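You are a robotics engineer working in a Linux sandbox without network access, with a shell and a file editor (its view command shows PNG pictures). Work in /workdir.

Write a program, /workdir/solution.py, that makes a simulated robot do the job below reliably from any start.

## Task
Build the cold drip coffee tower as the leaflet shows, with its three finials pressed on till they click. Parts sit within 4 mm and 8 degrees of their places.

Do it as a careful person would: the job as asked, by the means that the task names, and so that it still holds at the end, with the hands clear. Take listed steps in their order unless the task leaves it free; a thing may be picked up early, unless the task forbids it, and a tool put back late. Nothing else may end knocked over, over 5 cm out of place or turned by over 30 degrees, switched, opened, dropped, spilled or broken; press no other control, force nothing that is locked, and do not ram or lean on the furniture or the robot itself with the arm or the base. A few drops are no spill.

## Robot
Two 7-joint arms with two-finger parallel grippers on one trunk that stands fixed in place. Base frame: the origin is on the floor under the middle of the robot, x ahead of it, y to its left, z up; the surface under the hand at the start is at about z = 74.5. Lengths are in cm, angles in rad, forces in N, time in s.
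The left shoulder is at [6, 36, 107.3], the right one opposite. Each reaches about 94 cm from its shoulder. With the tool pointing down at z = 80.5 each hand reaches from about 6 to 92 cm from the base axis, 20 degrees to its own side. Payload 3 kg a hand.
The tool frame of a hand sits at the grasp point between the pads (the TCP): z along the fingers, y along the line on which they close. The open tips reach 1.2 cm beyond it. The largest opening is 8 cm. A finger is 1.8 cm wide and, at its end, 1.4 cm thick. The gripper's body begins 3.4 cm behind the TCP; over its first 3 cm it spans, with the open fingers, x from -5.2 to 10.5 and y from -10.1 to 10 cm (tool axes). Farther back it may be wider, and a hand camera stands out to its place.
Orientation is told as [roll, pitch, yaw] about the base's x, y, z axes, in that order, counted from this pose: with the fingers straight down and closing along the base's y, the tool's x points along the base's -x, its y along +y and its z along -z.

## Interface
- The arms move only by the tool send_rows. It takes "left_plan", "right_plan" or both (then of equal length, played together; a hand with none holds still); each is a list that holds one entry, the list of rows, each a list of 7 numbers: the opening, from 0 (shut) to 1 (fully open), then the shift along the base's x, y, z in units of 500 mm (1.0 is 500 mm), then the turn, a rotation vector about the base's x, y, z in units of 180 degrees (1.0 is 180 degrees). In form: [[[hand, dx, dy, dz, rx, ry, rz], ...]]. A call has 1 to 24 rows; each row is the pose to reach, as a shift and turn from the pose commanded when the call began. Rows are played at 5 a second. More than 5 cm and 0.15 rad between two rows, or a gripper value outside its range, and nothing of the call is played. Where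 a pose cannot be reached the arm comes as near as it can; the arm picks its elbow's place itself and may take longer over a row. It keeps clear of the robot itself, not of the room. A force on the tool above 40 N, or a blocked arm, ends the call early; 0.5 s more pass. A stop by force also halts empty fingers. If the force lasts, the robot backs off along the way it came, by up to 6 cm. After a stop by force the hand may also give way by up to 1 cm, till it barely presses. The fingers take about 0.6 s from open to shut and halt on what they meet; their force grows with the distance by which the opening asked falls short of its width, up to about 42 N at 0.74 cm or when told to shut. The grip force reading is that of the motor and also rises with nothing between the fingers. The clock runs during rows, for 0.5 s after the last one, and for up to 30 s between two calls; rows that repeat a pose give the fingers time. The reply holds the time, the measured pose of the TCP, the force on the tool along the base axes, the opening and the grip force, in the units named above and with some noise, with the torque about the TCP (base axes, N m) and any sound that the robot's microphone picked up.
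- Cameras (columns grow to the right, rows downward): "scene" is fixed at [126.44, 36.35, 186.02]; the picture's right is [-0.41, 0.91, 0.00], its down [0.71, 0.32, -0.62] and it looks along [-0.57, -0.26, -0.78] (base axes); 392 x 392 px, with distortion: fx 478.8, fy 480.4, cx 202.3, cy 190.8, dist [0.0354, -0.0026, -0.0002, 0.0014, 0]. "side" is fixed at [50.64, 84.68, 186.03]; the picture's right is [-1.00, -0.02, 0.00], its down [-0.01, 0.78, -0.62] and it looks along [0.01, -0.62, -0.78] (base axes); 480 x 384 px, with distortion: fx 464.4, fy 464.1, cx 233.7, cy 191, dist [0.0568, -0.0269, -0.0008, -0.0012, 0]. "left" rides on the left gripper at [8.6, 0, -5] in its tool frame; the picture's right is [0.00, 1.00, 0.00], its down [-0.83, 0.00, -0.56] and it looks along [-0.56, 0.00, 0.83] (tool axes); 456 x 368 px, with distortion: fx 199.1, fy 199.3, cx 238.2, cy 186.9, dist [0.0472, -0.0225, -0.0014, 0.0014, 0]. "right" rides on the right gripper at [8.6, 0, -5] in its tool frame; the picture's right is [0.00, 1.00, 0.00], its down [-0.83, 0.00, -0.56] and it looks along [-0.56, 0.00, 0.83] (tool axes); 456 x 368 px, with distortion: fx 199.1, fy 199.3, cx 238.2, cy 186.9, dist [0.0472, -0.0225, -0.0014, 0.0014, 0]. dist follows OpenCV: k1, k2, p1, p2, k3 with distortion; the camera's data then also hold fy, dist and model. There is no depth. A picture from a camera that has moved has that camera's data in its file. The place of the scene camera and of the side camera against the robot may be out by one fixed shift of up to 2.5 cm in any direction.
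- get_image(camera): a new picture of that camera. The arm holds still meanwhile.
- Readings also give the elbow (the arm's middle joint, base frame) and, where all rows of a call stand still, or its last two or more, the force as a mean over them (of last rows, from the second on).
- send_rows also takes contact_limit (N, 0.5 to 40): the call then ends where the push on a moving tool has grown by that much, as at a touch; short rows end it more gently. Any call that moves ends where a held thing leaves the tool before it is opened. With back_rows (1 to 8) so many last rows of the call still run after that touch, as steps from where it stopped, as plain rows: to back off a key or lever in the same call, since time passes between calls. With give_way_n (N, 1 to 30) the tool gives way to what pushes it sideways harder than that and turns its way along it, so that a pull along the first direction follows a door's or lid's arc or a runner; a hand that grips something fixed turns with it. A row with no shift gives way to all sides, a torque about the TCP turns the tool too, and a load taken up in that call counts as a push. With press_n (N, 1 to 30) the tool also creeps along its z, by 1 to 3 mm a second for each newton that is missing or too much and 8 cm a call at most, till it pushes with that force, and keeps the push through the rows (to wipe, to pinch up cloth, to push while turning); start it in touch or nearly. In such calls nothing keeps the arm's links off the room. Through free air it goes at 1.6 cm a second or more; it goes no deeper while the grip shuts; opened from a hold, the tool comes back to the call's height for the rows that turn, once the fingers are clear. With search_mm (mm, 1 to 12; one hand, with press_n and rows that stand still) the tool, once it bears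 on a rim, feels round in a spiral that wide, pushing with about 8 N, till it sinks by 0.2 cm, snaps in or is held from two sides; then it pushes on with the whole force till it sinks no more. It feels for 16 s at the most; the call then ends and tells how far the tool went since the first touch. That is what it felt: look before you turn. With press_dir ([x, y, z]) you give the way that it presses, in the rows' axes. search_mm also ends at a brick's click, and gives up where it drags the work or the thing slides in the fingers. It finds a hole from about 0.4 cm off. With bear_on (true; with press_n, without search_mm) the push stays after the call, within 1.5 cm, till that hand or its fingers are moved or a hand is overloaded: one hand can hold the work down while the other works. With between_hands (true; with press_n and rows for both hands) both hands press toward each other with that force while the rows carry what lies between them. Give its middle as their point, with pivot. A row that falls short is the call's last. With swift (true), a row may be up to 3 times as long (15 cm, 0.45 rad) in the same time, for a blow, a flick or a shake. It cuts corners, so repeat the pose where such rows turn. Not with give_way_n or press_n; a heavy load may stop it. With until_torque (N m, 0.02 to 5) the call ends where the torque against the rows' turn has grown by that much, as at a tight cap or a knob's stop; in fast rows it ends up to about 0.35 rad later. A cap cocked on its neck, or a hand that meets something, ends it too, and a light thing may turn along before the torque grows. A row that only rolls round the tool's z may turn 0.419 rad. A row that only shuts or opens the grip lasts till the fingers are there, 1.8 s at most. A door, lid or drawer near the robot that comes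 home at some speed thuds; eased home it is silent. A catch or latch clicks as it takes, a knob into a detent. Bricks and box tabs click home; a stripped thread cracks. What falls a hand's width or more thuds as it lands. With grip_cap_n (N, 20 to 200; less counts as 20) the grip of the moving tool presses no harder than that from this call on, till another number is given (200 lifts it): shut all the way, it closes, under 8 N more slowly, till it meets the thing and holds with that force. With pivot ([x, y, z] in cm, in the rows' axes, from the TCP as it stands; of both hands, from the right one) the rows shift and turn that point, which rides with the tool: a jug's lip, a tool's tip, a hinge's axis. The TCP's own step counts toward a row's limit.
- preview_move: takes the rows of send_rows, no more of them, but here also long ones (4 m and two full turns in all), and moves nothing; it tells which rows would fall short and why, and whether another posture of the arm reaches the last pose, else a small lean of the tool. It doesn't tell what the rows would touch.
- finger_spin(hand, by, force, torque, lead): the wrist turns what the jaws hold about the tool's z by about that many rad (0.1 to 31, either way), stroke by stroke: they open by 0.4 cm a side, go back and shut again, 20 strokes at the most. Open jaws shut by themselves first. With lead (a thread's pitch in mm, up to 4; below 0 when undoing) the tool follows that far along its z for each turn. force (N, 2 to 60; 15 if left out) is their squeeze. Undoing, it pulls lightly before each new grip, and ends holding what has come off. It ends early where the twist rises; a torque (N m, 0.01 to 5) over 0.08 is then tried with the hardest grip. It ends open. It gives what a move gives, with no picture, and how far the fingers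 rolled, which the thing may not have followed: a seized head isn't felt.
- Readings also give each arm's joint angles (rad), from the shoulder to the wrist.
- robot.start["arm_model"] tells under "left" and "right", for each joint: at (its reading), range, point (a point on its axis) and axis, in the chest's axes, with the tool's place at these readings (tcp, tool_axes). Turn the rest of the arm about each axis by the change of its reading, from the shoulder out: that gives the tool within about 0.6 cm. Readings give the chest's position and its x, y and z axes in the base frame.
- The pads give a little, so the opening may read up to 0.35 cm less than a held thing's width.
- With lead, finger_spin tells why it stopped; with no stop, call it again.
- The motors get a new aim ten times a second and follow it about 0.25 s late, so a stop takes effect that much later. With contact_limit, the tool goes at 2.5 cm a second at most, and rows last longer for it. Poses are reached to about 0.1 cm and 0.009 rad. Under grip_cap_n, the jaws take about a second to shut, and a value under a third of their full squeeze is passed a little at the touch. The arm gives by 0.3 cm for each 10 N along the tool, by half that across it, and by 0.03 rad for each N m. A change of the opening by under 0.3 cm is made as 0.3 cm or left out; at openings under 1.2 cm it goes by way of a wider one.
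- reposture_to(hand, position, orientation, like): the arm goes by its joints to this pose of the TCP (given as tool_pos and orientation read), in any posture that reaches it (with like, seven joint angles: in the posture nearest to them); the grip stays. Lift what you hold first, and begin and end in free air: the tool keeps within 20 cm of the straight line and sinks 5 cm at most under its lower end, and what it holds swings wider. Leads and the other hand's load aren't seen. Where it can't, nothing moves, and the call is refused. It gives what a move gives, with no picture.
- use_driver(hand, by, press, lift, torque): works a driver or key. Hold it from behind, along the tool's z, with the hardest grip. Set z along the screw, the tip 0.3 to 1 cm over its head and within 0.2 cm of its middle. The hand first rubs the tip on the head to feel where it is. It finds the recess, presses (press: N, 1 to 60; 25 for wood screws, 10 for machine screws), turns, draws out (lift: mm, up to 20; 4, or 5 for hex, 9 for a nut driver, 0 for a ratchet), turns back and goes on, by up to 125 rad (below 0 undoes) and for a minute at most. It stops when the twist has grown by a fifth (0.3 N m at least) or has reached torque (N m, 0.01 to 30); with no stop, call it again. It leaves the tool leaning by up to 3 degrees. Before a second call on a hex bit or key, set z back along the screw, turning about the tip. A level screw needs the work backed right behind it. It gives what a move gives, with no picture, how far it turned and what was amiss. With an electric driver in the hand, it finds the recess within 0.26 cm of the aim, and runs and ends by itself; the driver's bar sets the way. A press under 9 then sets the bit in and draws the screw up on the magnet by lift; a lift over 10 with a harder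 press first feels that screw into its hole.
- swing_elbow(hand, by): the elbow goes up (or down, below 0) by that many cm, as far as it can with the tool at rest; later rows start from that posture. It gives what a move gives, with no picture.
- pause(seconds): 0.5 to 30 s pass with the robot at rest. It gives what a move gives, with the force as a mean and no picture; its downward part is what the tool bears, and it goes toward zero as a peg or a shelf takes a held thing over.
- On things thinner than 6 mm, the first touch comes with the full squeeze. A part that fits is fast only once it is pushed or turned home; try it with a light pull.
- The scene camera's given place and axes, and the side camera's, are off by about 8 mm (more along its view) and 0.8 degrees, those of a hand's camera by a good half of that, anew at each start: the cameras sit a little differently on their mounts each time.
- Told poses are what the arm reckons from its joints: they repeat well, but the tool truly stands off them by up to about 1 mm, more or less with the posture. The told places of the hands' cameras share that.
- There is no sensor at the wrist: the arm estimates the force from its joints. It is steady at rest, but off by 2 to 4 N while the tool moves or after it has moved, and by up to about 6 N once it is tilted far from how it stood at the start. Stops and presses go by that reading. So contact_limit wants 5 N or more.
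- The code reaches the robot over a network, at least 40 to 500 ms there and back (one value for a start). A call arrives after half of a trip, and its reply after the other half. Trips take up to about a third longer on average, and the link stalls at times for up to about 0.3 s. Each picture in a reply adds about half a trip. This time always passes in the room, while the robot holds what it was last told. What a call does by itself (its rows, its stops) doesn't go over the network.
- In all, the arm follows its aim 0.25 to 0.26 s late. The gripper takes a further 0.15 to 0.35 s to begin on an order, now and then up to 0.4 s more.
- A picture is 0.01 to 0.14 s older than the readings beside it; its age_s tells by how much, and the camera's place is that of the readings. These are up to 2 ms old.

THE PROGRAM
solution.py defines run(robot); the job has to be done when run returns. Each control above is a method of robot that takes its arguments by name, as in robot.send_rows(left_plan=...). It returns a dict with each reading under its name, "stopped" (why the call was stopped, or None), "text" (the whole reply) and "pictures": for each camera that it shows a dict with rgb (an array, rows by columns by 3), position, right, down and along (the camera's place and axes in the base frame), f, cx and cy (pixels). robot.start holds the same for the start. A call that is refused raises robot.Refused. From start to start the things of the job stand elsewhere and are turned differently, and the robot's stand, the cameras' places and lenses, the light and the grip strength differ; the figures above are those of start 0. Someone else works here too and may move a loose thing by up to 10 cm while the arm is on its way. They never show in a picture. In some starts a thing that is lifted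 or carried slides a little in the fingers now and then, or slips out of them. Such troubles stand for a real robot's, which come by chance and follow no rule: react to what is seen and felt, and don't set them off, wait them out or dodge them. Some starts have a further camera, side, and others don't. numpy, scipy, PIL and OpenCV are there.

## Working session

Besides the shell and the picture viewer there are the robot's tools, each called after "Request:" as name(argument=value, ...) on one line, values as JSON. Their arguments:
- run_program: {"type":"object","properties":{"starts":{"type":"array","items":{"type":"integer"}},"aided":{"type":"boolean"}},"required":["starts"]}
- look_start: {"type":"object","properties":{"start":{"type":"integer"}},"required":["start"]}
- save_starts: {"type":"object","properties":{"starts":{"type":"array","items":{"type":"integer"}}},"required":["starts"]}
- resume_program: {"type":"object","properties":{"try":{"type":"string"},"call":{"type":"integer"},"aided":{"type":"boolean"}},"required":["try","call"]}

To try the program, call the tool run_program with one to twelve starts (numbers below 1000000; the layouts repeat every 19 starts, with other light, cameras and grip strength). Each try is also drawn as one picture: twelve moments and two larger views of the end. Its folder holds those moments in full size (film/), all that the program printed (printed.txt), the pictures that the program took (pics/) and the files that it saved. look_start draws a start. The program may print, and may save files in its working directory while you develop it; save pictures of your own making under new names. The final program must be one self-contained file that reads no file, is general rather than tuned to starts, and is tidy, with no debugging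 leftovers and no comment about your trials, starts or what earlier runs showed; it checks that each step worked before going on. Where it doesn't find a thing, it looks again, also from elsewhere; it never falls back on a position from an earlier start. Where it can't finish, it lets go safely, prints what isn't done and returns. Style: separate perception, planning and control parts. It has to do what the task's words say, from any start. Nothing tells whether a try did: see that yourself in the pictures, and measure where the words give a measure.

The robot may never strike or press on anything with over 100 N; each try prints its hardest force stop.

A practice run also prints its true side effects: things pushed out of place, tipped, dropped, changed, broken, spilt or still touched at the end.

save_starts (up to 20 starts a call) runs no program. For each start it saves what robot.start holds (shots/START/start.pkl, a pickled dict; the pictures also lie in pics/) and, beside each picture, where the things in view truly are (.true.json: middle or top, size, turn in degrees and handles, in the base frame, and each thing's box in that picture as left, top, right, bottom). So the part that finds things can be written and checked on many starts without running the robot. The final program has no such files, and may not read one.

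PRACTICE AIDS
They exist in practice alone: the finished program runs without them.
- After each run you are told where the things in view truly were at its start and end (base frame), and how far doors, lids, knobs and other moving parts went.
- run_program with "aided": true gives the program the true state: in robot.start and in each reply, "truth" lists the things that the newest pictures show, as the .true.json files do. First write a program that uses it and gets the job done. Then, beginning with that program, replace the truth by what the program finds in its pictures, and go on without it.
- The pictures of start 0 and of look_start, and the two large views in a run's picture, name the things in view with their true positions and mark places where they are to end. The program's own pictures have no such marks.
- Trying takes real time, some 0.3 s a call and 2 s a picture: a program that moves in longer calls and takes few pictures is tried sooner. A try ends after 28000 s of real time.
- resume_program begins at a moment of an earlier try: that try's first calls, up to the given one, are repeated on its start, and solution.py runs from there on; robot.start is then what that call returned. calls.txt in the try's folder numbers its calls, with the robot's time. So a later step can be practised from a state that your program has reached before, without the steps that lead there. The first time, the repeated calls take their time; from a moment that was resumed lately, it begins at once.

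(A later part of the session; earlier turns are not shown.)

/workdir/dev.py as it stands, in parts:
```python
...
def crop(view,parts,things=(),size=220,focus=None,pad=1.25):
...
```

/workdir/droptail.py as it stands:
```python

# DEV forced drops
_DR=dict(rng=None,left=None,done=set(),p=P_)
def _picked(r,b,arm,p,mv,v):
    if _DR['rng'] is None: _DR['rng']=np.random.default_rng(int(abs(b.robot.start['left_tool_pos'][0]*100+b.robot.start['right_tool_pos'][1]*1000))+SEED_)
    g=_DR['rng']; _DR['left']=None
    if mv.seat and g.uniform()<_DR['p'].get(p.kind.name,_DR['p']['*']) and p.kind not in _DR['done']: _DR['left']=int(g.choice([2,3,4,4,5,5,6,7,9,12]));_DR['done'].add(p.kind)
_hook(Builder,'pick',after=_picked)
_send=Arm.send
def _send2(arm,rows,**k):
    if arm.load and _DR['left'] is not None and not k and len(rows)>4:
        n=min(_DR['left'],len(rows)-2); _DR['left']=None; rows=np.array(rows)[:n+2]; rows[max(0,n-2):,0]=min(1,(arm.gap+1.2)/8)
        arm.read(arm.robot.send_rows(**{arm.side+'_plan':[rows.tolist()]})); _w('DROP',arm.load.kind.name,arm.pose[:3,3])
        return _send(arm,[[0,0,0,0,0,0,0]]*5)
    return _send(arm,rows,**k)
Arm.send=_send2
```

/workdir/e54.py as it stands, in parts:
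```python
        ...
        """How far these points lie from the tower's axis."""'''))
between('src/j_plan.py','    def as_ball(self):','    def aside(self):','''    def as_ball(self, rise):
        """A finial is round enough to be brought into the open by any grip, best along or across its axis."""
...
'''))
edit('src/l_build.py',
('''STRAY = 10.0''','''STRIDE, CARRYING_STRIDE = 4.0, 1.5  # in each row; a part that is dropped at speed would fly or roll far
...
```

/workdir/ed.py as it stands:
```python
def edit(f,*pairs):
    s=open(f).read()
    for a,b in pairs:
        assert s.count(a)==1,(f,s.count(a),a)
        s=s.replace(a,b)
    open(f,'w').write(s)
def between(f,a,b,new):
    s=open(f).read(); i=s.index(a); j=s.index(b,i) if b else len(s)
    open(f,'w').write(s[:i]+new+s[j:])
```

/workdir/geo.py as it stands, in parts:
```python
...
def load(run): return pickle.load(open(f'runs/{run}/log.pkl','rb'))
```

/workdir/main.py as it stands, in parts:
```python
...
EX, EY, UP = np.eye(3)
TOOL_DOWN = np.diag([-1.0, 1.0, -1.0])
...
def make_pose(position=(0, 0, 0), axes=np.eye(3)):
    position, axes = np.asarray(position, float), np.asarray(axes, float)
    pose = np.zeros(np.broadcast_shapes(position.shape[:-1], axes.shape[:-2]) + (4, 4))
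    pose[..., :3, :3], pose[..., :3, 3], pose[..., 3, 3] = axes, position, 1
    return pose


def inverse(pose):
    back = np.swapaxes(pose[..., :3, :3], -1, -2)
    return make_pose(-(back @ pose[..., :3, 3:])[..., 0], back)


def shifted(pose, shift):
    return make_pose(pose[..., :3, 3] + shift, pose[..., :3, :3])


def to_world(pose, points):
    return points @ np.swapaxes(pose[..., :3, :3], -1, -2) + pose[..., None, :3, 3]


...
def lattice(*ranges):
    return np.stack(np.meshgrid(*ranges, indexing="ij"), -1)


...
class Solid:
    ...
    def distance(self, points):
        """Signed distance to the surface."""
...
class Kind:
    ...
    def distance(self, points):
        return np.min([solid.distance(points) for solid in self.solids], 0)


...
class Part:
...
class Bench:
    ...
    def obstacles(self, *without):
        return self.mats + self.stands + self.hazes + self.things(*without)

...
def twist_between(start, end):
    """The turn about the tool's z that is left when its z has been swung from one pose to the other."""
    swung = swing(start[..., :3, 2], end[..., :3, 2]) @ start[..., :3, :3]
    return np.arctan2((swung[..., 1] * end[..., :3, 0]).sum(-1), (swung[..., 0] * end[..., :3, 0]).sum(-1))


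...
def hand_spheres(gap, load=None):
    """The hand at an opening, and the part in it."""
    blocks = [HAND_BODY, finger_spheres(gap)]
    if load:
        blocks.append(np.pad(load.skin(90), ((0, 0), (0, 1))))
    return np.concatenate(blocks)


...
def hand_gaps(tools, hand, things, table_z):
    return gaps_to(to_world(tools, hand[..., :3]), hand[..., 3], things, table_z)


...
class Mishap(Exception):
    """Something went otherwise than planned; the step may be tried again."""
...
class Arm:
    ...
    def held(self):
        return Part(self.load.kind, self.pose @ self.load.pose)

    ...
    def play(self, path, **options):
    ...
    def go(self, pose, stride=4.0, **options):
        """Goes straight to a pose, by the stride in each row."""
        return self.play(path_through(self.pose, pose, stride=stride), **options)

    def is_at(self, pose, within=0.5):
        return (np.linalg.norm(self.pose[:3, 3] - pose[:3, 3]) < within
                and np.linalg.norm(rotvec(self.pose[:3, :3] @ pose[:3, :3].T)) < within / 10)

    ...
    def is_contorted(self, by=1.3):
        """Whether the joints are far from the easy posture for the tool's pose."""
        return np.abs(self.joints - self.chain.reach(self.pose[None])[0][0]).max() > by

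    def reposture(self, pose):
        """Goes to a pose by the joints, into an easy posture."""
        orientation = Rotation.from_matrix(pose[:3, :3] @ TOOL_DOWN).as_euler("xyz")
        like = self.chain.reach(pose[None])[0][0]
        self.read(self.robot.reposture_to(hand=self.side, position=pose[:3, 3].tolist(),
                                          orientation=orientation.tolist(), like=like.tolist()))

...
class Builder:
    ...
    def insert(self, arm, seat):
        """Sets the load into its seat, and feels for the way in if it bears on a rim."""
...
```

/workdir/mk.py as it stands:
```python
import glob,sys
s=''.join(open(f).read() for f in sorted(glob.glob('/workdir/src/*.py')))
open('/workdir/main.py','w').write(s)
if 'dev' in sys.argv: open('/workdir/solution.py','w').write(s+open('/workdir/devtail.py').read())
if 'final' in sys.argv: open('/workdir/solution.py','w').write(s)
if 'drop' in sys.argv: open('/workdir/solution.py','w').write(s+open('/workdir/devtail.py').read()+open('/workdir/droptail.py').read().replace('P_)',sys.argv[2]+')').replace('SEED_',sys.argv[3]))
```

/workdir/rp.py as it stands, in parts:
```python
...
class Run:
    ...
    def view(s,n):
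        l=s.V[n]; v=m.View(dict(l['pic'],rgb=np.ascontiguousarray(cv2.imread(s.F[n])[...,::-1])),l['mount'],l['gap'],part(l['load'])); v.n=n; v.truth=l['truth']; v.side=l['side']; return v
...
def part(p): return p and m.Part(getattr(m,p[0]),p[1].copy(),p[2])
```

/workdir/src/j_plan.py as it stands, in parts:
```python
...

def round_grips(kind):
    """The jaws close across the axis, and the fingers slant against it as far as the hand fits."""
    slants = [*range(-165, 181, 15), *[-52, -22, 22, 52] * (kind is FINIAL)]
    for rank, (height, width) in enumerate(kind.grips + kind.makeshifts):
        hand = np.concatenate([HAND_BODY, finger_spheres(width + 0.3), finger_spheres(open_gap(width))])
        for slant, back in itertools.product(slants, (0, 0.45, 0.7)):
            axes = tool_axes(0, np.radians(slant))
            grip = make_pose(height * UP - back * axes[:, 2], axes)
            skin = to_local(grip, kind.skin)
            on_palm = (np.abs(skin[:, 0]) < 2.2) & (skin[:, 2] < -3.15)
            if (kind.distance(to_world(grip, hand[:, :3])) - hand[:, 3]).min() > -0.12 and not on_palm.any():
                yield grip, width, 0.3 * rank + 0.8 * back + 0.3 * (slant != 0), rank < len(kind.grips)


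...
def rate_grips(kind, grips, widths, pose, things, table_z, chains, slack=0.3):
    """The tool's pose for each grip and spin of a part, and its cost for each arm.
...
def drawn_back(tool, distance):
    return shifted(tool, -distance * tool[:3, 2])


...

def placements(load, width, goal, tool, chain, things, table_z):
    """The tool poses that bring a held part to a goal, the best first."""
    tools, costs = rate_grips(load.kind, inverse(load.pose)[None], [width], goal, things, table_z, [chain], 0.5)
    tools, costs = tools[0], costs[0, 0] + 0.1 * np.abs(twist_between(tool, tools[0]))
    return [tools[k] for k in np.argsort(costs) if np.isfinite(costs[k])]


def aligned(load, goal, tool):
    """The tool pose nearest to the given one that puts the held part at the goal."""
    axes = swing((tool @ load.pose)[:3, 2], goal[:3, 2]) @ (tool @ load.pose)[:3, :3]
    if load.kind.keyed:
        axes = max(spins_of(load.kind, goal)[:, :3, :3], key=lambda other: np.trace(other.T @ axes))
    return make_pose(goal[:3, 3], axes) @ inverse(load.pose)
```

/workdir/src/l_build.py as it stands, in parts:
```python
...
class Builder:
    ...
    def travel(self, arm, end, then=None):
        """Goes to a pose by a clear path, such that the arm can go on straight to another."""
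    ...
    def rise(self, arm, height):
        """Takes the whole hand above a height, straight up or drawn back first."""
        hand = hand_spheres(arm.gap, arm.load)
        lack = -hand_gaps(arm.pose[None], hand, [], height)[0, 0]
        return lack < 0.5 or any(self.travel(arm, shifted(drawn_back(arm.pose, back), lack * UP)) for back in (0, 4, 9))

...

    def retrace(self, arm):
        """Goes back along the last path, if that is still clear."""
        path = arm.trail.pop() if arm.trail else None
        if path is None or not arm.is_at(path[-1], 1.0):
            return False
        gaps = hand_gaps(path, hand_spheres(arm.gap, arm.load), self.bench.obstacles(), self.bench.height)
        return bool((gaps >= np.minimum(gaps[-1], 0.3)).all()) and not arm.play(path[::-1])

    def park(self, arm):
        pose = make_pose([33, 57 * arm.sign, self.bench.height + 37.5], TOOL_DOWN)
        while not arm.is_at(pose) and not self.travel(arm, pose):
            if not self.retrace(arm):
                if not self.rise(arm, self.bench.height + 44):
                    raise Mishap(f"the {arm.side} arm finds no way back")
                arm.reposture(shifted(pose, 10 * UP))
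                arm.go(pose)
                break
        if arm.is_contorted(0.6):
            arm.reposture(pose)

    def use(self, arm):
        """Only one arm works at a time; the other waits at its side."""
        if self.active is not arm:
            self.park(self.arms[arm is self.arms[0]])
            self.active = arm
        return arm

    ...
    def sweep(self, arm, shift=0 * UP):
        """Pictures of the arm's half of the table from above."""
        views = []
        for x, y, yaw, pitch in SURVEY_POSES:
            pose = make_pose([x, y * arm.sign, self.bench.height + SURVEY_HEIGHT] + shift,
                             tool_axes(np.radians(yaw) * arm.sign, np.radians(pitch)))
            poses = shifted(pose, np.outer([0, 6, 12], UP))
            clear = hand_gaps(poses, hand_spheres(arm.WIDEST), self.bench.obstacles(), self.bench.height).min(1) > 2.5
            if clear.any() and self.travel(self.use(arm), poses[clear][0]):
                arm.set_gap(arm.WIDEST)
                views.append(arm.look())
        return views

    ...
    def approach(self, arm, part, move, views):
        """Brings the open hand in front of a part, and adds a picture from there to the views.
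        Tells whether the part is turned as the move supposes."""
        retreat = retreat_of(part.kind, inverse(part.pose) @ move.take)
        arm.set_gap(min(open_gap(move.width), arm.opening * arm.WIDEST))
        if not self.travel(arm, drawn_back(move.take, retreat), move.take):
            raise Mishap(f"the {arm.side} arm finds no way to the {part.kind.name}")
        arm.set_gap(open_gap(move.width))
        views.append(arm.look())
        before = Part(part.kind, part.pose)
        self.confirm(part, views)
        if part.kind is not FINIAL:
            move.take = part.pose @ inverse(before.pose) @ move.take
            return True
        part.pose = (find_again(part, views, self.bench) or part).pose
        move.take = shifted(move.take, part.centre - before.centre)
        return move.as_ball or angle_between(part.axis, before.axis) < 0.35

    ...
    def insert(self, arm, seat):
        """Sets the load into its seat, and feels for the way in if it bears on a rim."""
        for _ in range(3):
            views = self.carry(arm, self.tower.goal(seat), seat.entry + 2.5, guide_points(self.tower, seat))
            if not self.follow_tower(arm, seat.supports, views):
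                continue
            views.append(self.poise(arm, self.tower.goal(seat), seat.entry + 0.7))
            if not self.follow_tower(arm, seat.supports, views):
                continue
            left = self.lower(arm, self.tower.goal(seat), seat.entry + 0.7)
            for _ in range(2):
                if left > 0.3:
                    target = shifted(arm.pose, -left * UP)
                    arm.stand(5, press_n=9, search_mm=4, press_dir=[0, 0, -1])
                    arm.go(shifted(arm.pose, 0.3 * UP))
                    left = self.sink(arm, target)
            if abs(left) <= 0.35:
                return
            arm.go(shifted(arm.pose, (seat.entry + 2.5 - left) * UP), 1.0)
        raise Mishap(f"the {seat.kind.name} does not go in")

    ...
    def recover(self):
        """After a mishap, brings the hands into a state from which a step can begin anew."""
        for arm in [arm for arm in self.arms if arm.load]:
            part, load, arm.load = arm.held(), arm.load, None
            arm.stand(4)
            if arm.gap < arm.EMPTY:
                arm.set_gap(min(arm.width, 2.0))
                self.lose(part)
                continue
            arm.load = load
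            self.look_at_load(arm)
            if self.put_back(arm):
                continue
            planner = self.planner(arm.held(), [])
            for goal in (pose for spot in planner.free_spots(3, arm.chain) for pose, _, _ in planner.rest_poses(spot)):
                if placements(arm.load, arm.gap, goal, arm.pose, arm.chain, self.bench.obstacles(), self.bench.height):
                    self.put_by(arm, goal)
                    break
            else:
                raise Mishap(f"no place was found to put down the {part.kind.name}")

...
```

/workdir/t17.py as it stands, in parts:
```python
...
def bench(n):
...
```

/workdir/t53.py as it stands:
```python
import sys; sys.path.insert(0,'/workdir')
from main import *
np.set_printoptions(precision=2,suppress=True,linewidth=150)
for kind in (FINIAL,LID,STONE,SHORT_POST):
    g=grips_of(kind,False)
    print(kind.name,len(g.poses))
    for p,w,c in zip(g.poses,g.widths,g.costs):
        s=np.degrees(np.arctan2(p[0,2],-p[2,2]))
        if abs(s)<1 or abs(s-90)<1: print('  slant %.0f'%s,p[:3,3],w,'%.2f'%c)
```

```bash
cd /workdir; cat > t54.py <<'EOF'
import sys,glob,pickle,collections; sys.path.insert(0,'/workdir')
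from main import *
C=collections.defaultdict(list)
for f in sorted(glob.glob('runs/02[34]_*/log.pkl')):
    L=pickle.load(open(f,'rb')); prev=None
    for e in L:
        if e['ev']=='view':
            l=e['load']
            if l and not prev:
                g=inverse(l[1]); s=np.degrees(np.arccos(-g[2,2]))
                C[l[0]].append((int(round(s/7.5)*7.5),round(g[2,3]*5)/5,round(np.hypot(g[0,3],g[1,3])*4)/4))
            prev=l
for k,v in C.items(): print(k,sorted(collections.Counter([tuple(map(float,x)) for x in v]).items()))
EOF
OMP_NUM_THREADS=1 python t54.py
```

```text
/workdir/t54.py:10: RuntimeWarning: invalid value encountered in arccos
  g=inverse(l[1]); s=np.degrees(np.arccos(-g[2,2]))
Traceback (most recent call last):
  File "/workdir/t54.py", line 11, in <module>
    C[l[0]].append((int(round(s/7.5)*7.5),round(g[2,3]*5)/5,round(np.hypot(g[0,3],g[1,3])*4)/4))
                        ~~~~~^^^^^^^
ValueError: cannot convert float NaN to integer
```

```bash
cd /workdir; sed -i 's/np.arccos(-g\[2,2\])/np.arccos(np.clip(-g[2,2],-1,1))/' t54.py; OMP_NUM_THREADS=1 python t54.py
```

```text
CARAFE [((0.0, 4.6, 0.0), 20), ((15.0, 5.0, 0.0), 1), ((15.0, 5.2, 0.0), 1), ((15.0, 5.2, 0.25), 1), ((30.0, 5.2, 0.25), 2)]
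SHORT_POST [((0.0, 9.8, 0.0), 37), ((0.0, 10.0, 0.0), 35), ((15.0, 9.8, 0.0), 1)]
DECK [((0.0, 0.6, 4.75), 25), ((0.0, 0.6, 5.0), 14), ((0.0, 0.8, 4.75), 3), ((0.0, 0.8, 5.0), 3), ((0.0, 1.4, 4.75), 1)]
GROUNDS_GLASS [((0.0, 7.2, 0.0), 5), ((0.0, 7.4, 0.0), 3), ((30.0, 7.2, 0.0), 1), ((45.0, 7.4, 0.0), 3), ((60.0, 7.2, 0.0), 3), ((60.0, 7.4, 0.0), 7), ((75.0, 7.2, 0.0), 2), ((90.0, 3.6, 0.0), 2), ((90.0, 6.2, 0.0), 1), ((90.0, 6.2, 0.75), 1), ((105.0, 6.0, 0.75), 1), ((105.0, 7.2, 0.5), 1)]
STONE [((0.0, 8.0, 0.0), 16), ((15.0, 7.8, 0.25), 2), ((15.0, 8.0, 0.25), 3), ((30.0, 7.8, 0.25), 2), ((30.0, 7.8, 0.5), 1)]
LONG_POST [((0.0, 11.6, 0.0), 68), ((0.0, 11.8, 0.0), 1)]
FINIAL [((0.0, 1.8, 0.0), 1), ((0.0, 1.8, 0.5), 1), ((0.0, 2.0, 0.0), 23), ((0.0, 2.2, 0.0), 19), ((15.0, 2.0, 0.0), 1), ((15.0, 2.0, 0.25), 2), ((15.0, 2.2, 0.25), 1), ((22.0, 2.0, 0.25), 2), ((45.0, 1.8, 0.5), 1), ((60.0, 1.8, 0.5), 3), ((75.0, 1.6, 0.5), 2), ((75.0, 1.6, 0.75), 7), ((90.0, 1.2, 0.75), 3), ((90.0, 1.4, 0.75), 10), ((105.0, 1.2, 0.75), 1), ((165.0, 0.4, 0.25), 1)]
FLASK [((0.0, 10.2, 0.0), 8), ((0.0, 10.4, 0.0), 4), ((60.0, 10.6, 0.25), 2), ((60.0, 10.6, 0.5), 1), ((75.0, 10.4, 0.5), 4), ((90.0, 5.0, 0.0), 4)]
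LID [((0.0, 2.8, 0.0), 1), ((0.0, 3.2, 0.0), 18)]
```

```bash
cd /workdir; cat > e55.py <<'EOF'
from ed import edit, between
edit('src/j_plan.py',
('''def round_grips(kind):''','''def bite_of(kind, grip, width):
    """How far the fingertips reach past the first place where the pads touch the part."""
    depths = np.arange(0, 1.8, 0.05)
    pads = lattice(np.linspace(-0.7, 0.7, 5), [width / 2], 1.2 - depths)[:, 0]
    gaps = kind.distance(to_world(grip, pads)).min(0)
    return depths[gaps < gaps.min() + 0.04].max()


def round_grips(kind):'''),
('''        for slant, back in itertools.product(slants, (0, 0.45, 0.7)):''','''        for slant, back in itertools.product(slants, (0, 0.22, 0.45, 0.7)):'''),
('''            if (kind.distance(to_world(grip, hand[:, :3])) - hand[:, 3]).min() > -0.12 and not on_palm.any():
                yield grip, width, 0.3 * rank + 0.8 * back + 0.3 * (slant != 0), rank < len(kind.grips)
''','''            fits = (kind.distance(to_world(grip, hand[:, :3])) - hand[:, 3]).min() > -0.12 and not on_palm.any()
            lack = max(0.8 - bite_of(kind, grip, width), 0)
            if fits and lack < 0.3:
                yield grip, width, 0.3 * rank + 0.8 * back + 0.3 * (slant != 0) + 6 * lack, rank < len(kind.grips)
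'''))
EOF
python e55.py; python mk.py; OMP_NUM_THREADS=1 python t53.py; cat t17.py | head -40
```

```text
finial 213
  slant 90 [0.  0.  1.4] 2.0 0.30
  slant 90 [-0.22  0.    1.4 ] 2.0 0.48
  slant 90 [-0.45  0.    1.4 ] 2.0 0.66
  slant 90 [-0.7  0.   1.4] 2.0 1.46
  slant 0 [0.  0.  1.4] 2.0 0.00
  slant 0 [0.   0.   1.62] 2.0 0.18
  slant 0 [0.   0.   1.85] 2.0 0.96
  slant 90 [0.   0.   1.15] 2.0 0.60
  slant 90 [-0.22  0.    1.15] 2.0 0.78
  slant 90 [-0.45  0.    1.15] 2.0 0.96
  slant 90 [-0.7   0.    1.15] 2.0 1.76
  slant 0 [0.   0.   1.15] 2.0 0.30
  slant 0 [0.   0.   1.37] 2.0 0.48
  slant 0 [0.  0.  1.6] 2.0 0.66
  slant 0 [0.   0.   1.85] 2.0 1.46
lid 47
  slant 90 [0.   0.   2.75] 1.76 0.30
  slant 90 [-0.22  0.    2.75] 1.76 0.48
  slant 90 [-0.45  0.    2.75] 1.76 0.66
  slant 90 [-0.7   0.    2.75] 1.76 1.16
  slant 0 [0.   0.   2.75] 1.76 0.00
  slant 0 [0.   0.   2.97] 1.76 0.18
  slant 0 [0.  0.  3.2] 1.76 0.96
filter stone 125
  slant 90 [0.   0.   7.25] 1.4 0.30
  slant 90 [-0.22  0.    7.25] 1.4 0.48
  slant 90 [-0.45  0.    7.25] 1.4 0.66
  slant 90 [-0.7   0.    7.25] 1.4 1.76
  slant 0 [0.   0.   7.25] 1.4 0.00
  slant 0 [0.   0.   7.47] 1.4 0.18
  slant 0 [0.  0.  7.7] 1.4 1.86
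  slant 90 [0.  0.  6.7] 1.4 0.60
  slant 90 [-0.22  0.    6.7 ] 1.4 0.78
  slant 90 [-0.45  0.    6.7 ] 1.4 0.96
  slant 90 [-0.7  0.   6.7] 1.4 2.06
  slant 0 [0.  0.  6.7] 1.4 0.30
  slant 0 [0.   0.   6.92] 1.4 0.48
  slant 0 [0.   0.   7.15] 1.4 0.66
  slant 0 [0.  0.  7.4] 1.4 0.86
short post 166
  slant 90 [0.  0.  9.9] 2.0 0.30
  slant 90 [-0.22  0.    9.9 ] 2.0 0.48
  slant 90 [-0.45  0.    9.9 ] 2.0 0.66
  slant 90 [-0.7  0.   9.9] 2.0 1.46
  slant 0 [0.  0.  9.9] 2.0 0.00
  slant 0 [ 0.    0.   10.12] 2.0 0.18
  slant 0 [ 0.    0.   10.35] 2.0 0.36
  slant 0 [ 0.   0.  10.6] 2.0 0.56
  slant 90 [0.  0.  8.9] 2.0 0.60
  slant 90 [-0.22  0.    8.9 ] 2.0 0.78
  slant 90 [-0.45  0.    8.9 ] 2.0 0.96
  slant 90 [-0.7  0.   8.9] 2.0 1.76
  slant 0 [0.  0.  9.6] 2.0 0.86
  slant 90 [0.   0.   5.25] 2.0 0.90
  slant 90 [-0.22  0.    5.25] 2.0 1.08
  slant 90 [-0.45  0.    5.25] 2.0 1.26
  slant 90 [-0.7   0.    5.25] 2.0 2.06
from dev import *
import time,sys
def bench(n):
    f=f'cache/b{n}.pkl'
    if not os.path.exists(f):
        S=survey(n);B=m.survey_bench(S['left']+S['right'],74.5)
        names={k:getattr(m,k) for k in dir(m) if isinstance(getattr(m,k),m.Kind)}
        for p in B.parts+B.fixtures:
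            if isinstance(p,m.Part): p.kind=[k for k in names if names[k] is p.kind][0]
        pickle.dump(B,open(f,'wb'))
    B=pickle.load(open(f,'rb'))
    for p in B.parts+B.fixtures:
        if isinstance(p,m.Part): p.kind=getattr(m,p.kind)
    return B
def chains(n):
    st=pickle.load(open(f'shots/{n}/start.pkl','rb'))
    return [m.Chain(st['arm_model'][s],m.make_pose(st['chest position'],np.array(st['chest axes']).T)) for s in('left','right')]
def desc(mv,p):
    if not np.isfinite(mv.cost): return 'NONE'
    g=m.inverse(p.pose)@mv.take
    return f"{'LR'[mv.arm]} c{mv.cost:.1f} lean{np.degrees(m.angle_between(mv.take[:3,2],-m.UP)):.0f} sl{np.degrees(m.angle_between(g[:3,2],-m.UP)):.0f}"+' BALL'*mv.as_ball+('' if mv.seat else f' REST{mv.goal[:3,3]} ax{mv.goal[:3,2]}')
if __name__=='__main__':
  for k in m.CONTENTS:
    if k is not m.BASE: print(k.name,len(m.grips_of(k)[0]),end='; ')
  print()
  for n in map(int,sys.argv[1:]):
    B=bench(n);C=chains(n);T=m.Tower([p for p in B.parts if p.kind is m.BASE][0]);print('start',n,len(B.bare))
    for p in B.parts:
        if p.kind in(m.SHORT_POST,m.LONG_POST,m.DECK,m.LID) or (p.kind is m.FINIAL and p.axis[2]>.9): p.pose=m.pose_from(p.kind,p.centre,m.UP) if not p.kind.keyed else p.pose
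    for step in T.steps:
        for _ in step:
            free=[s for s in step if not s.part]
            p=max([p for p in B.parts if p.kind is step[0].kind and p not in T.parts()],key=lambda p:p.centre[1])
            t=time.time();mv=m.Planner(p,free,T,B,C,[0,0],[]).best()
            if mv.cost>5 or p.axis[2]<.9 or time.time()-t>2: print('  ',p.kind.name,p.centre,p.axis,desc(mv,p),'%.1fs'%(time.time()-t),flush=True)
            s=mv.seat or free[0]; p.pose=T.goal(s); s.part=p
```

```bash
cd /workdir; ls cache shots | tr '\n' ' '; sed -i 's/len(m.grips_of(k)\[0\])/len(m.grips_of(k,False).poses)/' t17.py; export OMP_NUM_THREADS=1; (timeout 550 python t17.py 0 1 2 3 4 5 > o1.txt 2>&1 &) ; timeout 550 python t17.py 6 7 8 9 10 11 > o2.txt 2>&1; sleep 20; cat o1.txt o2.txt | cut -c1-170
```

```text
cache: b1.pkl b10.pkl b14.pkl b15.pkl b16.pkl b18.pkl b2.pkl b3.pkl b5.pkl b6.pkl b8.pkl b9.pkl col.pkl colX.npy eps.pkl m1.pkl m10.pkl m14.pkl m15.pkl m16.pkl m18.pkl m2.pkl m3.pkl m5.pkl m6.pkl m8.pkl m9.pkl reg_a.pkl reg_b.pkl reg_c.pkl rough.pkl tones.txt  shots: 0 1 10 11 12 13 14 15 16 17 18 2 3 4 5 6 7 8 9 deck 4; short post 166; long post 170; carafe 56; grounds glass 85; flask 71; filter stone 125; lid 47; finial 213; 
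Traceback (most recent call last):
  File "/workdir/t17.py", line 27, in <module>
    B=bench(n);C=chains(n);T=m.Tower([p for p in B.parts if p.kind is m.BASE][0]);print('start',n,len(B.bare))
  File "/workdir/t17.py", line 6, in bench
    S=survey(n);B=m.survey_bench(S['left']+S['right'],74.5)
  File "/workdir/dev.py", line 6, in survey
    L=pickle.load(open(f'/workdir/runs/009_start{n}/log.pkl','rb')); out={}
                  ~~~~^^^^^^^^^^^^^^^^^^^^^^^^^^^^^^^^^^^^^^^^^^^^
FileNotFoundError: [Errno 2] No such file or directory: '/workdir/runs/009_start0/log.pkl'
deck 4; short post 166; long post 170; carafe 56; grounds glass 85; flask 71; filter stone 125; lid 47; finial 213; 
start 6 914
   short post [65.75 36.92 81.94] [0. 0. 1.] L c2.0 lean0 sl0 2.7s
   grounds glass [69.63 59.93 77.27] [ 0.31  0.95 -0.07] L c5.6 lean19 sl75 0.6s
   long post [68.   -7.99 82.47] [0. 0. 1.] R c2.2 lean0 sl0 2.9s
   finial [45.87 -1.32 75.56] [0. 0. 1.] R c4.5 lean0 sl0 2.6s
   finial [ 52.93 -12.49  76.45] [0. 0. 1.] L c5.1 lean0 sl0 1.2s
   flask [ 81.6  -20.27  77.4 ] [ 0.99  0.16 -0.  ] R c9.6 lean0 sl90 REST[ 51.05 -42.    77.5 ] ax[1. 0. 0.] 0.7s
Traceback (most recent call last):
  File "/workdir/t17.py", line 27, in <module>
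    B=bench(n);C=chains(n);T=m.Tower([p for p in B.parts if p.kind is m.BASE][0]);print('start',n,len(B.bare))
  File "/workdir/t17.py", line 6, in bench
    S=survey(n);B=m.survey_bench(S['left']+S['right'],74.5)
  File "/workdir/dev.py", line 6, in survey
    L=pickle.load(open(f'/workdir/runs/009_start{n}/log.pkl','rb')); out={}
                  ~~~~^^^^^^^^^^^^^^^^^^^^^^^^^^^^^^^^^^^^^^^^^^^^
FileNotFoundError: [Errno 2] No such file or directory: '/workdir/runs/009_start7/log.pkl'
```

```bash
cd /workdir; export OMP_NUM_THREADS=1; (timeout 550 python t17.py 1 2 3 5 8 9 > o1.txt 2>&1 &) ; timeout 550 python t17.py 10 14 15 16 18 > o2.txt 2>&1; sleep 25; cat o1.txt o2.txt | grep -v "post" | cut -c1-150
```

```text
start 1 959
   grounds glass [69.53 56.2  77.26] [-0.11  0.99 -0.03] L c4.6 lean32 sl60 0.6s
   filter stone [46.87 18.23 78.77] [ 0.01 -0.43  0.9 ] L c5.0 lean14 sl15 0.7s
   finial [ 46.15 -12.04  76.44] [0. 0. 1.] R c4.7 lean0 sl0 2.1s
   finial [ 44.42 -19.4   76.51] [0. 0. 1.] L c5.4 lean0 sl0 1.0s
start 2 924
   grounds glass [82.67 30.73 77.4 ] [ 0.76 -0.65 -0.03] L c9.2 lean1 sl90 REST[56.55 51.   77.3 ] ax[1. 0. 0.] 0.8s
   finial [ 59.7  -14.4   75.55] [0. 0. 1.] R c12.2 lean0 sl0 10.5s
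start 3 973
   grounds glass [75.19 42.2  77.63] [0.71 0.2  0.68] L c3.4 lean2 sl45 0.5s
   finial [ 52.83 -13.73  75.36] [-0.24  0.96 -0.15] R c17.8 lean6 sl105 REST[ 59.   -52.05  75.48] ax[0. 1. 0.] 5.9s
   flask [ 82.13 -38.05  77.34] [ 1.    0.02 -0.02] R c9.5 lean1 sl90 REST[ 53.05 -51.    77.5 ] ax[1. 0. 0.] 0.5s
start 5 978
   grounds glass [76.95 43.7  77.41] [ 0.56 -0.83 -0.02] L c9.9 lean1 sl90 REST[49.55 60.   77.3 ] ax[1. 0. 0.] 0.8s
   finial [56.85 -3.66 75.76] [ 0.25  0.97 -0.03] R c17.2 lean13 sl105 REST[ 76.74 -20.74  75.48] ax[-0.71  0.71  0.  ] 9.2s
   finial [42.7  -7.68 76.41] [0. 0. 1.] L c5.0 lean0 sl0 1.9s
   finial [ 37.08 -11.69  75.42] [-0.95 -0.31  0.09] R c13.0 lean5 sl90 15.3s
start 8 925
   deck [35.8  37.45 77.15] [-0.  0.  1.] L c5.3 lean0 sl0 0.0s
   grounds glass [58.66 38.13 77.78] [0.73 0.14 0.67] L c3.7 lean25 sl30 0.5s
   filter stone [32.61 23.58 79.2 ] [-0.    0.01  1.  ] L c5.5 lean15 sl15 0.7s
   deck [ 34.76 -28.87  77.05] [-0.  0.  1.] R c5.3 lean0 sl0 0.0s
   finial [35.97 -6.52 76.07] [-0.88  0.46 -0.05] L c39.1 lean52 sl102 BALL REST[59.  56.  74.5] ax[0. 0. 1.] 4.2s
   finial [ 29.19 -10.79  76.54] [0. 0. 1.] R c6.2 lean0 sl0 1.4s
   finial [ 28.13 -18.09  76.53] [0. 0. 1.] L c5.3 lean0 sl0 1.0s
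start 9 989
start 10 1014
   finial [ 47.5  -13.04  75.42] [-0.33  0.94  0.12] NONE 6.0s
   finial [ 33.38 -17.12  76.52] [0. 0. 1.] L c5.4 lean0 sl0 2.0s
   finial [ 39.32 -20.58  76.5 ] [0. 0. 1.] R c5.6 lean0 sl0 1.2s
   flask [ 72.17 -41.75  77.4 ] [ 0.96 -0.29 -0.  ] R c5.1 lean15 sl75 0.5s
start 14 970
   finial [53.51 -9.46 75.46] [0. 0. 1.] R c27.4 lean30 sl30 BALL REST[ 80.  -45.   74.5] ax[0. 0. 1.] 4.8s
   finial [ 35.68 -11.57  76.54] [0. 0. 1.] R c5.2 lean0 sl0 1.5s
   finial [ 42.36 -17.99  76.54] [0. 0. 1.] R c5.3 lean0 sl0 1.0s
   flask [ 71.06 -28.4   77.38] [0.96 0.28 0.01] R c9.1 lean0 sl90 REST[ 60.05 -47.    77.5 ] ax[1. 0. 0.] 0.5s
start 15 956
   grounds glass [60.76 55.45 77.81] [-0.24  0.69  0.68] L c3.0 lean47 sl0 0.7s
   finial [58.43 -3.06 75.34] [0.17 0.99 0.02] R c27.0 lean22 sl110 BALL REST[ 48.  -42.   74.5] ax[0. 0. 1.] 5.0s
   finial [44.94 -9.82 76.39] [0. 0. 1.] L c5.2 lean0 sl0 1.9s
   finial [ 44.35 -14.14  76.46] [0. 0. 1.] R c5.1 lean0 sl0 1.2s
start 16 980
   grounds glass [77.1  46.96 77.79] [0.71 0.11 0.69] L c3.3 lean1 sl45 0.6s
   finial [56.67 -8.25 76.63] [0. 0. 1.] R c4.4 lean0 sl0 2.5s
   finial [49.35 -9.95 76.57] [0. 0. 1.] L c4.7 lean0 sl0 2.1s
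start 18 901
   filter stone [42.28 29.58 78.69] [-0.02 -0.32  0.95] L c5.9 lean27 sl45 0.6s
   finial [45.84  5.   75.29] [ 0.07 -1.    0.05] R c11.8 lean12 sl75 6.9s
   finial [35.85  1.08 75.39] [ 1.    0.01 -0.04] L c8.5 lean2 sl90 1.4s
   flask [ 75.81 -28.64  77.41] [ 0.91 -0.41  0.02] R c6.6 lean14 sl75 0.3s
```

```bash
cd /workdir; cat > e56.py <<'EOF'
from ed import edit, between
between('src/l_build.py','    def retrace(self, arm):','    def use(self, arm):','''    def retrace(self, arm):
        """Goes back along the last path, if that is still clear."""
        path = arm.trail.pop() if arm.trail else None
        if path is None or not arm.is_at(path[-1], 1.0):
            return False
        gaps = hand_gaps(path, hand_spheres(arm.gap, arm.load), self.bench.obstacles(), self.bench.height)
        return bool((gaps >= np.minimum(gaps[-1], 0.3)).all()) and not arm.play(path[::-1])

    def backtracking(self, arm):
        """Yields where the arm is, and then at each earlier place to which it goes back."""
        for _ in range(4):
            yield
            if not self.retrace(arm):
                return

    def park(self, arm):
        pose = make_pose([33, 57 * arm.sign, self.bench.height + 37.5], TOOL_DOWN)
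        if not any(arm.is_at(pose) or self.travel(arm, pose) for _ in self.backtracking(arm)):
            if not self.rise(arm, self.bench.height + 44):
                raise Mishap(f"the {arm.side} arm finds no way back")
            arm.reposture(shifted(pose, 10 * UP))
            arm.go(pose)
        if arm.is_contorted(0.6):
            arm.reposture(pose)

''')
edit('src/l_build.py',
('''        if not self.travel(arm, drawn_back(move.take, retreat), move.take):
''','''        if not any(self.travel(arm, drawn_back(move.take, retreat), move.take) for _ in self.backtracking(arm)):
'''),
('''        views = []
        for tool in placements(arm.load, arm.gap, goal, arm.pose, arm.chain, self.bench.obstacles(), self.bench.height)[:8]:
            if targets''','''        views, tools = [], placements(arm, goal, self.bench)[:8]
        for tool in (tool for _ in self.backtracking(arm) for tool in tools):
            if targets'''),
('''                if placements(arm.load, arm.gap, goal, arm.pose, arm.chain, self.bench.obstacles(), self.bench.height):
''','''                if placements(arm, goal, self.bench):
'''),
('''                continue
            planner = self.planner(arm.held(), [])
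''','''                continue
            if self.failures > 1:
                self.park(arm)
            planner = self.planner(arm.held(), [])
'''))
between('src/j_plan.py','def placements(','def aligned(','''def placements(arm, goal, bench):
    """The tool poses that bring the part in an arm's hand to a goal, the best first."""
    tools, costs = rate_grips(arm.load.kind, inverse(arm.load.pose)[None], [arm.gap], goal, bench.obstacles(),
                              bench.height, [arm.chain], 0.5)
    tools, costs = tools[0], costs[0, 0] + 0.1 * np.abs(twist_between(arm.pose, tools[0]))
    return [tools[k] for k in np.argsort(costs) if np.isfinite(costs[k])]


''')
EOF
python e56.py; python mk.py dev; grep -n "placements" solution.py; ./lg.sh 024_start23 | grep -B22 -m1 "left 0.40"; ls runs/024_start23/pics | sed -n '1,4p'; cat t28.py
```

```text
1959:def placements(arm, goal, bench):
2402:        views, tools = [], placements(arm, goal, self.bench)[:8]
2603:                if placements(arm, goal, self.bench):
837s c451 p133   confirm [ 55.99 -29.92  77.05] err[-0.01 -0.02 -0.05] t0.0/0 s0.69 dyaw0.4
837s c451 p133 PICK deck right c3.2 seat lean 0 slant 0
840s c453 p134   confirm [ 55.99 -29.92  77.05] err[-0.01 -0.02 -0.05] t0.0/0 s0.69 dyaw0.3
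846s c455 p134   gap 5.74 q [ 0.13  0.4  -0.09  2.3   0.07  0.45 -0.56]
866s c465 p137   load [-0.02 -0.01 -0.01] [-0.18  0.02 -0.05] s0.54
866s c465 p137   tower True 0.54 ['[63.17  9.2  94.85] err[ 0.07 -0.   -0.05] t0.0/0 s0.54']
868s c467 p138   load [-0.01 -0.    0.  ] [ 0.06 -0.02  0.24] s0.54
868s c467 p138   tower True 0.54 ['[63.15  9.18 94.87] err[ 0.05 -0.02 -0.03] t0.0/0 s0.54']
871s c468 p138   over [ 57.89   5.79 102.86] err[-0.21  0.09 -0.14] t0.0/0 s0.54 dyaw1.4 lean 0
874s c469 p138   left 0.04
882s c475 p140 SEATED deck [ 57.97   5.7  100.52] err[-0.03  0.   -0.08] t0.0/0 s0.60 dyaw0.0 cpu 113
899s c485 p143 inspect finial 3 [49.66 -9.01 75.42] err[-6.74  6.29 -1.08] t90.0/0 s0.73 moved 0.0
916s c490 p144   confirm [49.66 -9.01 75.42] err[-6.74  6.29 -1.08] t90.0/0 s0.73
916s c490 p144 inspect finial 4 [49.66 -9.01 75.42] err[-6.74  6.29 -1.08] t90.0/0 s0.67 moved 0.0
916s c490 p144 PICK finial right c9.0 seat lean 0 slant 90
920s c492 p145   confirm [49.67 -9.01 75.38] err[-6.73  6.29 -1.12] t90.0/0 s0.73
926s c495 p145   gap 1.84 q [ 0.47  0.39  0.09  2.33 -0.08  0.42 -0.99]
944s c505 p148   load [-0.4  -0.    0.19] [ 0.   -0.02  0.05] s0.69
944s c505 p148   tower True 0.42 ['[58.4  -0.48 94.95] err[ 0.1  -0.08  0.05] t0.0/0 s0.54']
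947s c507 p149   load [0. 0. 0.] [-0. -0. -0.] s0.62
947s c507 p149   tower True 0.44 ['[58.38 -0.47 94.89] err[ 0.08 -0.07 -0.01] t0.0/0 s0.54']
949s c508 p149   over [ 58.38  -0.53 103.56] err[ 1.98 14.77 27.06] t0.0/0 s0.62 lean 90
952s c509 p149   left 0.40
000_left.json
000_left.png
000_right.json
000_right.png
from rp import *
import sys
R=Run(sys.argv[1]); c=np.array(eval(sys.argv[2])); r=float(sys.argv[3]); ims=[]
for n in eval(sys.argv[4]):
    v=R.view(n); k=m.Kind('x',m.FINIAL.solids); k.reach=r; p=m.Part(k,m.make_pose(c-k.middle))
    im=crop(v,[],size=300,focus=p,pad=1.); cv2.putText(im,str(n),(3,15),0,.5,(0,255,0)); ims.append(im)
print(cv2.imwrite('v/a.png',np.vstack([np.hstack(ims[i:i+5]+[ims[0]*0]*(5-len(ims[i:i+5]))) for i in range(0,len(ims),5)])))
```

```bash
cd /workdir; cat rp.py | head -60; grep -h " load \[" runs/02[34]*/dev.txt | awk '{print}' | grep -v -E "load \[ ?-?0\.0?[0-9]? +-?0\.0?[0-9]? +-?0\.0?[0-9]? *\]" | grep -E "\[ ?-?(0\.[2-9]|[1-9])|[0-9.] +-?(0\.[2-9]|[1-9])[0-9.]* *\] \[" | head -40
```

```text
from dev import *
import glob,functools
class Run:
    def __init__(s,d):
        s.d='runs/'+d; s.L=pickle.load(open(s.d+'/log.pkl','rb')); s.V=[l for l in s.L if l['ev']=='view']; s.E=[l for l in s.L if l['ev'] not in('view','play')]
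        s.F=sorted([f for f in glob.glob(s.d+'/pics/*.png') if not os.path.basename(f).startswith('000')],key=lambda f:int(os.path.basename(f).split('_')[0]))
        assert len(s.F)>=len(s.V),(len(s.F),len(s.V))
    def view(s,n):
        l=s.V[n]; v=m.View(dict(l['pic'],rgb=np.ascontiguousarray(cv2.imread(s.F[n])[...,::-1])),l['mount'],l['gap'],part(l['load'])); v.n=n; v.truth=l['truth']; v.side=l['side']; return v
    def views(s,e): return [s.view(n) for n in e['views']]
    def bench(s,e):
        B=m.Bench(e['height'],e['outline']); B.mats=[m.Prism(*x) for x in e['mats']]; B.parts=[part(p) for p in e['parts']]
        B.fixtures=[part(x) if isinstance(x[0],str) else m.Prism(*x) for x in e['fix']]; B.bare=s.E[0]['bare']; return B
    def tower(s,e,B):
        T=m.Tower(B.parts[e['seats'][0]])
        for seat,i in zip(T.seats,e['seats']): seat.part=None if i is None else B.parts[i]
        return T
    def events(s,ev,kind=None):
        return [e for e in s.E if e['ev']==ev and (kind is None or (e['load'] if ev=='load' else e['parts'][e['part']])[0]==kind)]
def part(p): return p and m.Part(getattr(m,p[0]),p[1].copy(),p[2])
789s c537 p155   load [-0.4   0.03  0.17] [-0.02 -0.   -0.02] s0.57
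855s c495 p149   load [-0.06 -0.05  0.81] [ 0.09 -0.05 -0.09] s0.54
373s c233 p70   load [-0.04  0.02  3.14] [-0.04 -0.16  0.  ] s0.73
438s c290 p86   load [0.2  0.   0.38] [-0.01  1.25 -0.02] s0.73
246s c157 p48   load [-0.04  0.02  1.53] [-0.04  0.1  -0.  ] s0.67
433s c291 p86   load [-0.04 -0.11 -0.01] [-0.54  0.47  3.24] s0.60
674s c395 p117   load [-0.56  0.01  3.04] [-0.04 -2.18  0.  ] s0.69
944s c505 p148   load [-0.4  -0.    0.19] [ 0.   -0.02  0.05] s0.69
919s c549 p154   load [-0.    0.12  0.03] [-0.38  0.4   0.16] s0.71
746s c494 p143   load [0.29 0.01 0.08] [-0.02  0.03 -0.01] s0.50
1179s c691 p193   load [-0.39  0.02  0.33] [-0.03  0.01 -0.04] s0.45
1182s c693 p194   load [ 0.39  0.   -0.16] [-0.01 -0.   -0.01] s0.60
1216s c711 p203   load [ 0.39  0.   -0.15] [-0. -0. -0.] s0.64
1226s c717 p206   load [ 0.39  0.   -0.15] [-0. -0. -0.] s0.67
239s c138 p40   load [-0.34  0.    3.1 ] [-0.01 -2.36  0.  ] s0.28
```

```bash
cd /workdir; cat > t55.py <<'EOF'
from rp import *
import sys
ims=[]
for d,ns in (('024_start23',(146,147,148,149)),('024_start30',(191,192,193,194))):
    R=Run(d)
    for n in ns:
        v=R.view(n); print(d,n,'toolx.z %.2f'%v.tool[2,0],'gap',v.gap,v.load.pose[:3,3],v.load.axis)
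        p=m.Part(v.load.kind,v.tool@v.load.pose)
        im=crop(v,[p],size=300,focus=p,pad=1.5); cv2.putText(im,str(n),(3,15),0,.5,(0,255,0)); ims.append(im)
cv2.imwrite('v/a.png',np.vstack([np.hstack(ims[i:i+4]) for i in (0,4)]))
EOF
python mk.py; OMP_NUM_THREADS=1 python t55.py; grep -l "load \[-0.4   0.03" runs/02*/dev.txt; grep -A8 "load \[-0.4   0.03" runs/023*/dev.txt | cut -c1-170
```

```text
024_start23 146 toolx.z -1.00 gap 1.84 [ 1.43 -0.    0.73] [-1.  0. -0.]
024_start23 147 toolx.z -1.00 gap 1.84 [ 1.43 -0.    0.73] [-1.  0. -0.]
024_start23 148 toolx.z -1.00 gap 1.84 [ 1.03 -0.    0.92] [-1. -0. -0.]
024_start23 149 toolx.z -1.00 gap 1.84 [ 1.03 -0.    0.92] [-1. -0. -0.]
024_start30 191 toolx.z 0.97 gap 1.82 [-1.34  0.    1.04] [ 0.97 -0.   -0.26]
024_start30 192 toolx.z 0.97 gap 1.82 [-1.34  0.    1.04] [ 0.97 -0.   -0.26]
024_start30 193 toolx.z 0.97 gap 1.82 [-1.73  0.02  1.37] [ 0.97 -0.   -0.26]
024_start30 194 toolx.z 0.97 gap 1.82 [-1.34  0.02  1.22] [ 0.97 -0.   -0.26]
runs/023_start22/dev.txt
runs/023_start22/dev.txt:789s c537 p155   load [-0.4   0.03  0.17] [-0.02 -0.   -0.02] s0.57
runs/023_start22/dev.txt-789s c537 p155   tower True 0.49 ['[57.14 -7.11 94.88] err[-0.06  0.09 -0.12] t0.0/0 s0.50']
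runs/023_start22/dev.txt-791s c539 p156   load [0. 0. 0.] [ 0. -0.  0.] s0.55
runs/023_start22/dev.txt-791s c539 p156   tower True 0.49 ['[57.14 -7.12 94.88] err[-0.06  0.08 -0.12] t0.0/0 s0.50']
runs/023_start22/dev.txt-793s c540 p156   over [ 57.15  -7.14 103.65] err[-0.05  0.26 -0.35] t0.0/2 s0.55 lean 90
runs/023_start22/dev.txt-796s c541 p156     send_rows stopped in row 11 (right hand): the force on the tool changed by as much as was asked; the [] [57.33, -7.93, 102.51]
runs/023_start22/dev.txt-796s c541 p156   left -0.40
runs/023_start22/dev.txt-805s c551 p159   load [0. 0. 0.] [ 0. -0.  0.] s0.49
runs/023_start22/dev.txt-805s c551 p159   tower True 0.49 ['[57.13 -7.17 94.87] err[-0.07  0.03 -0.13] t0.0/0 s0.50']
```

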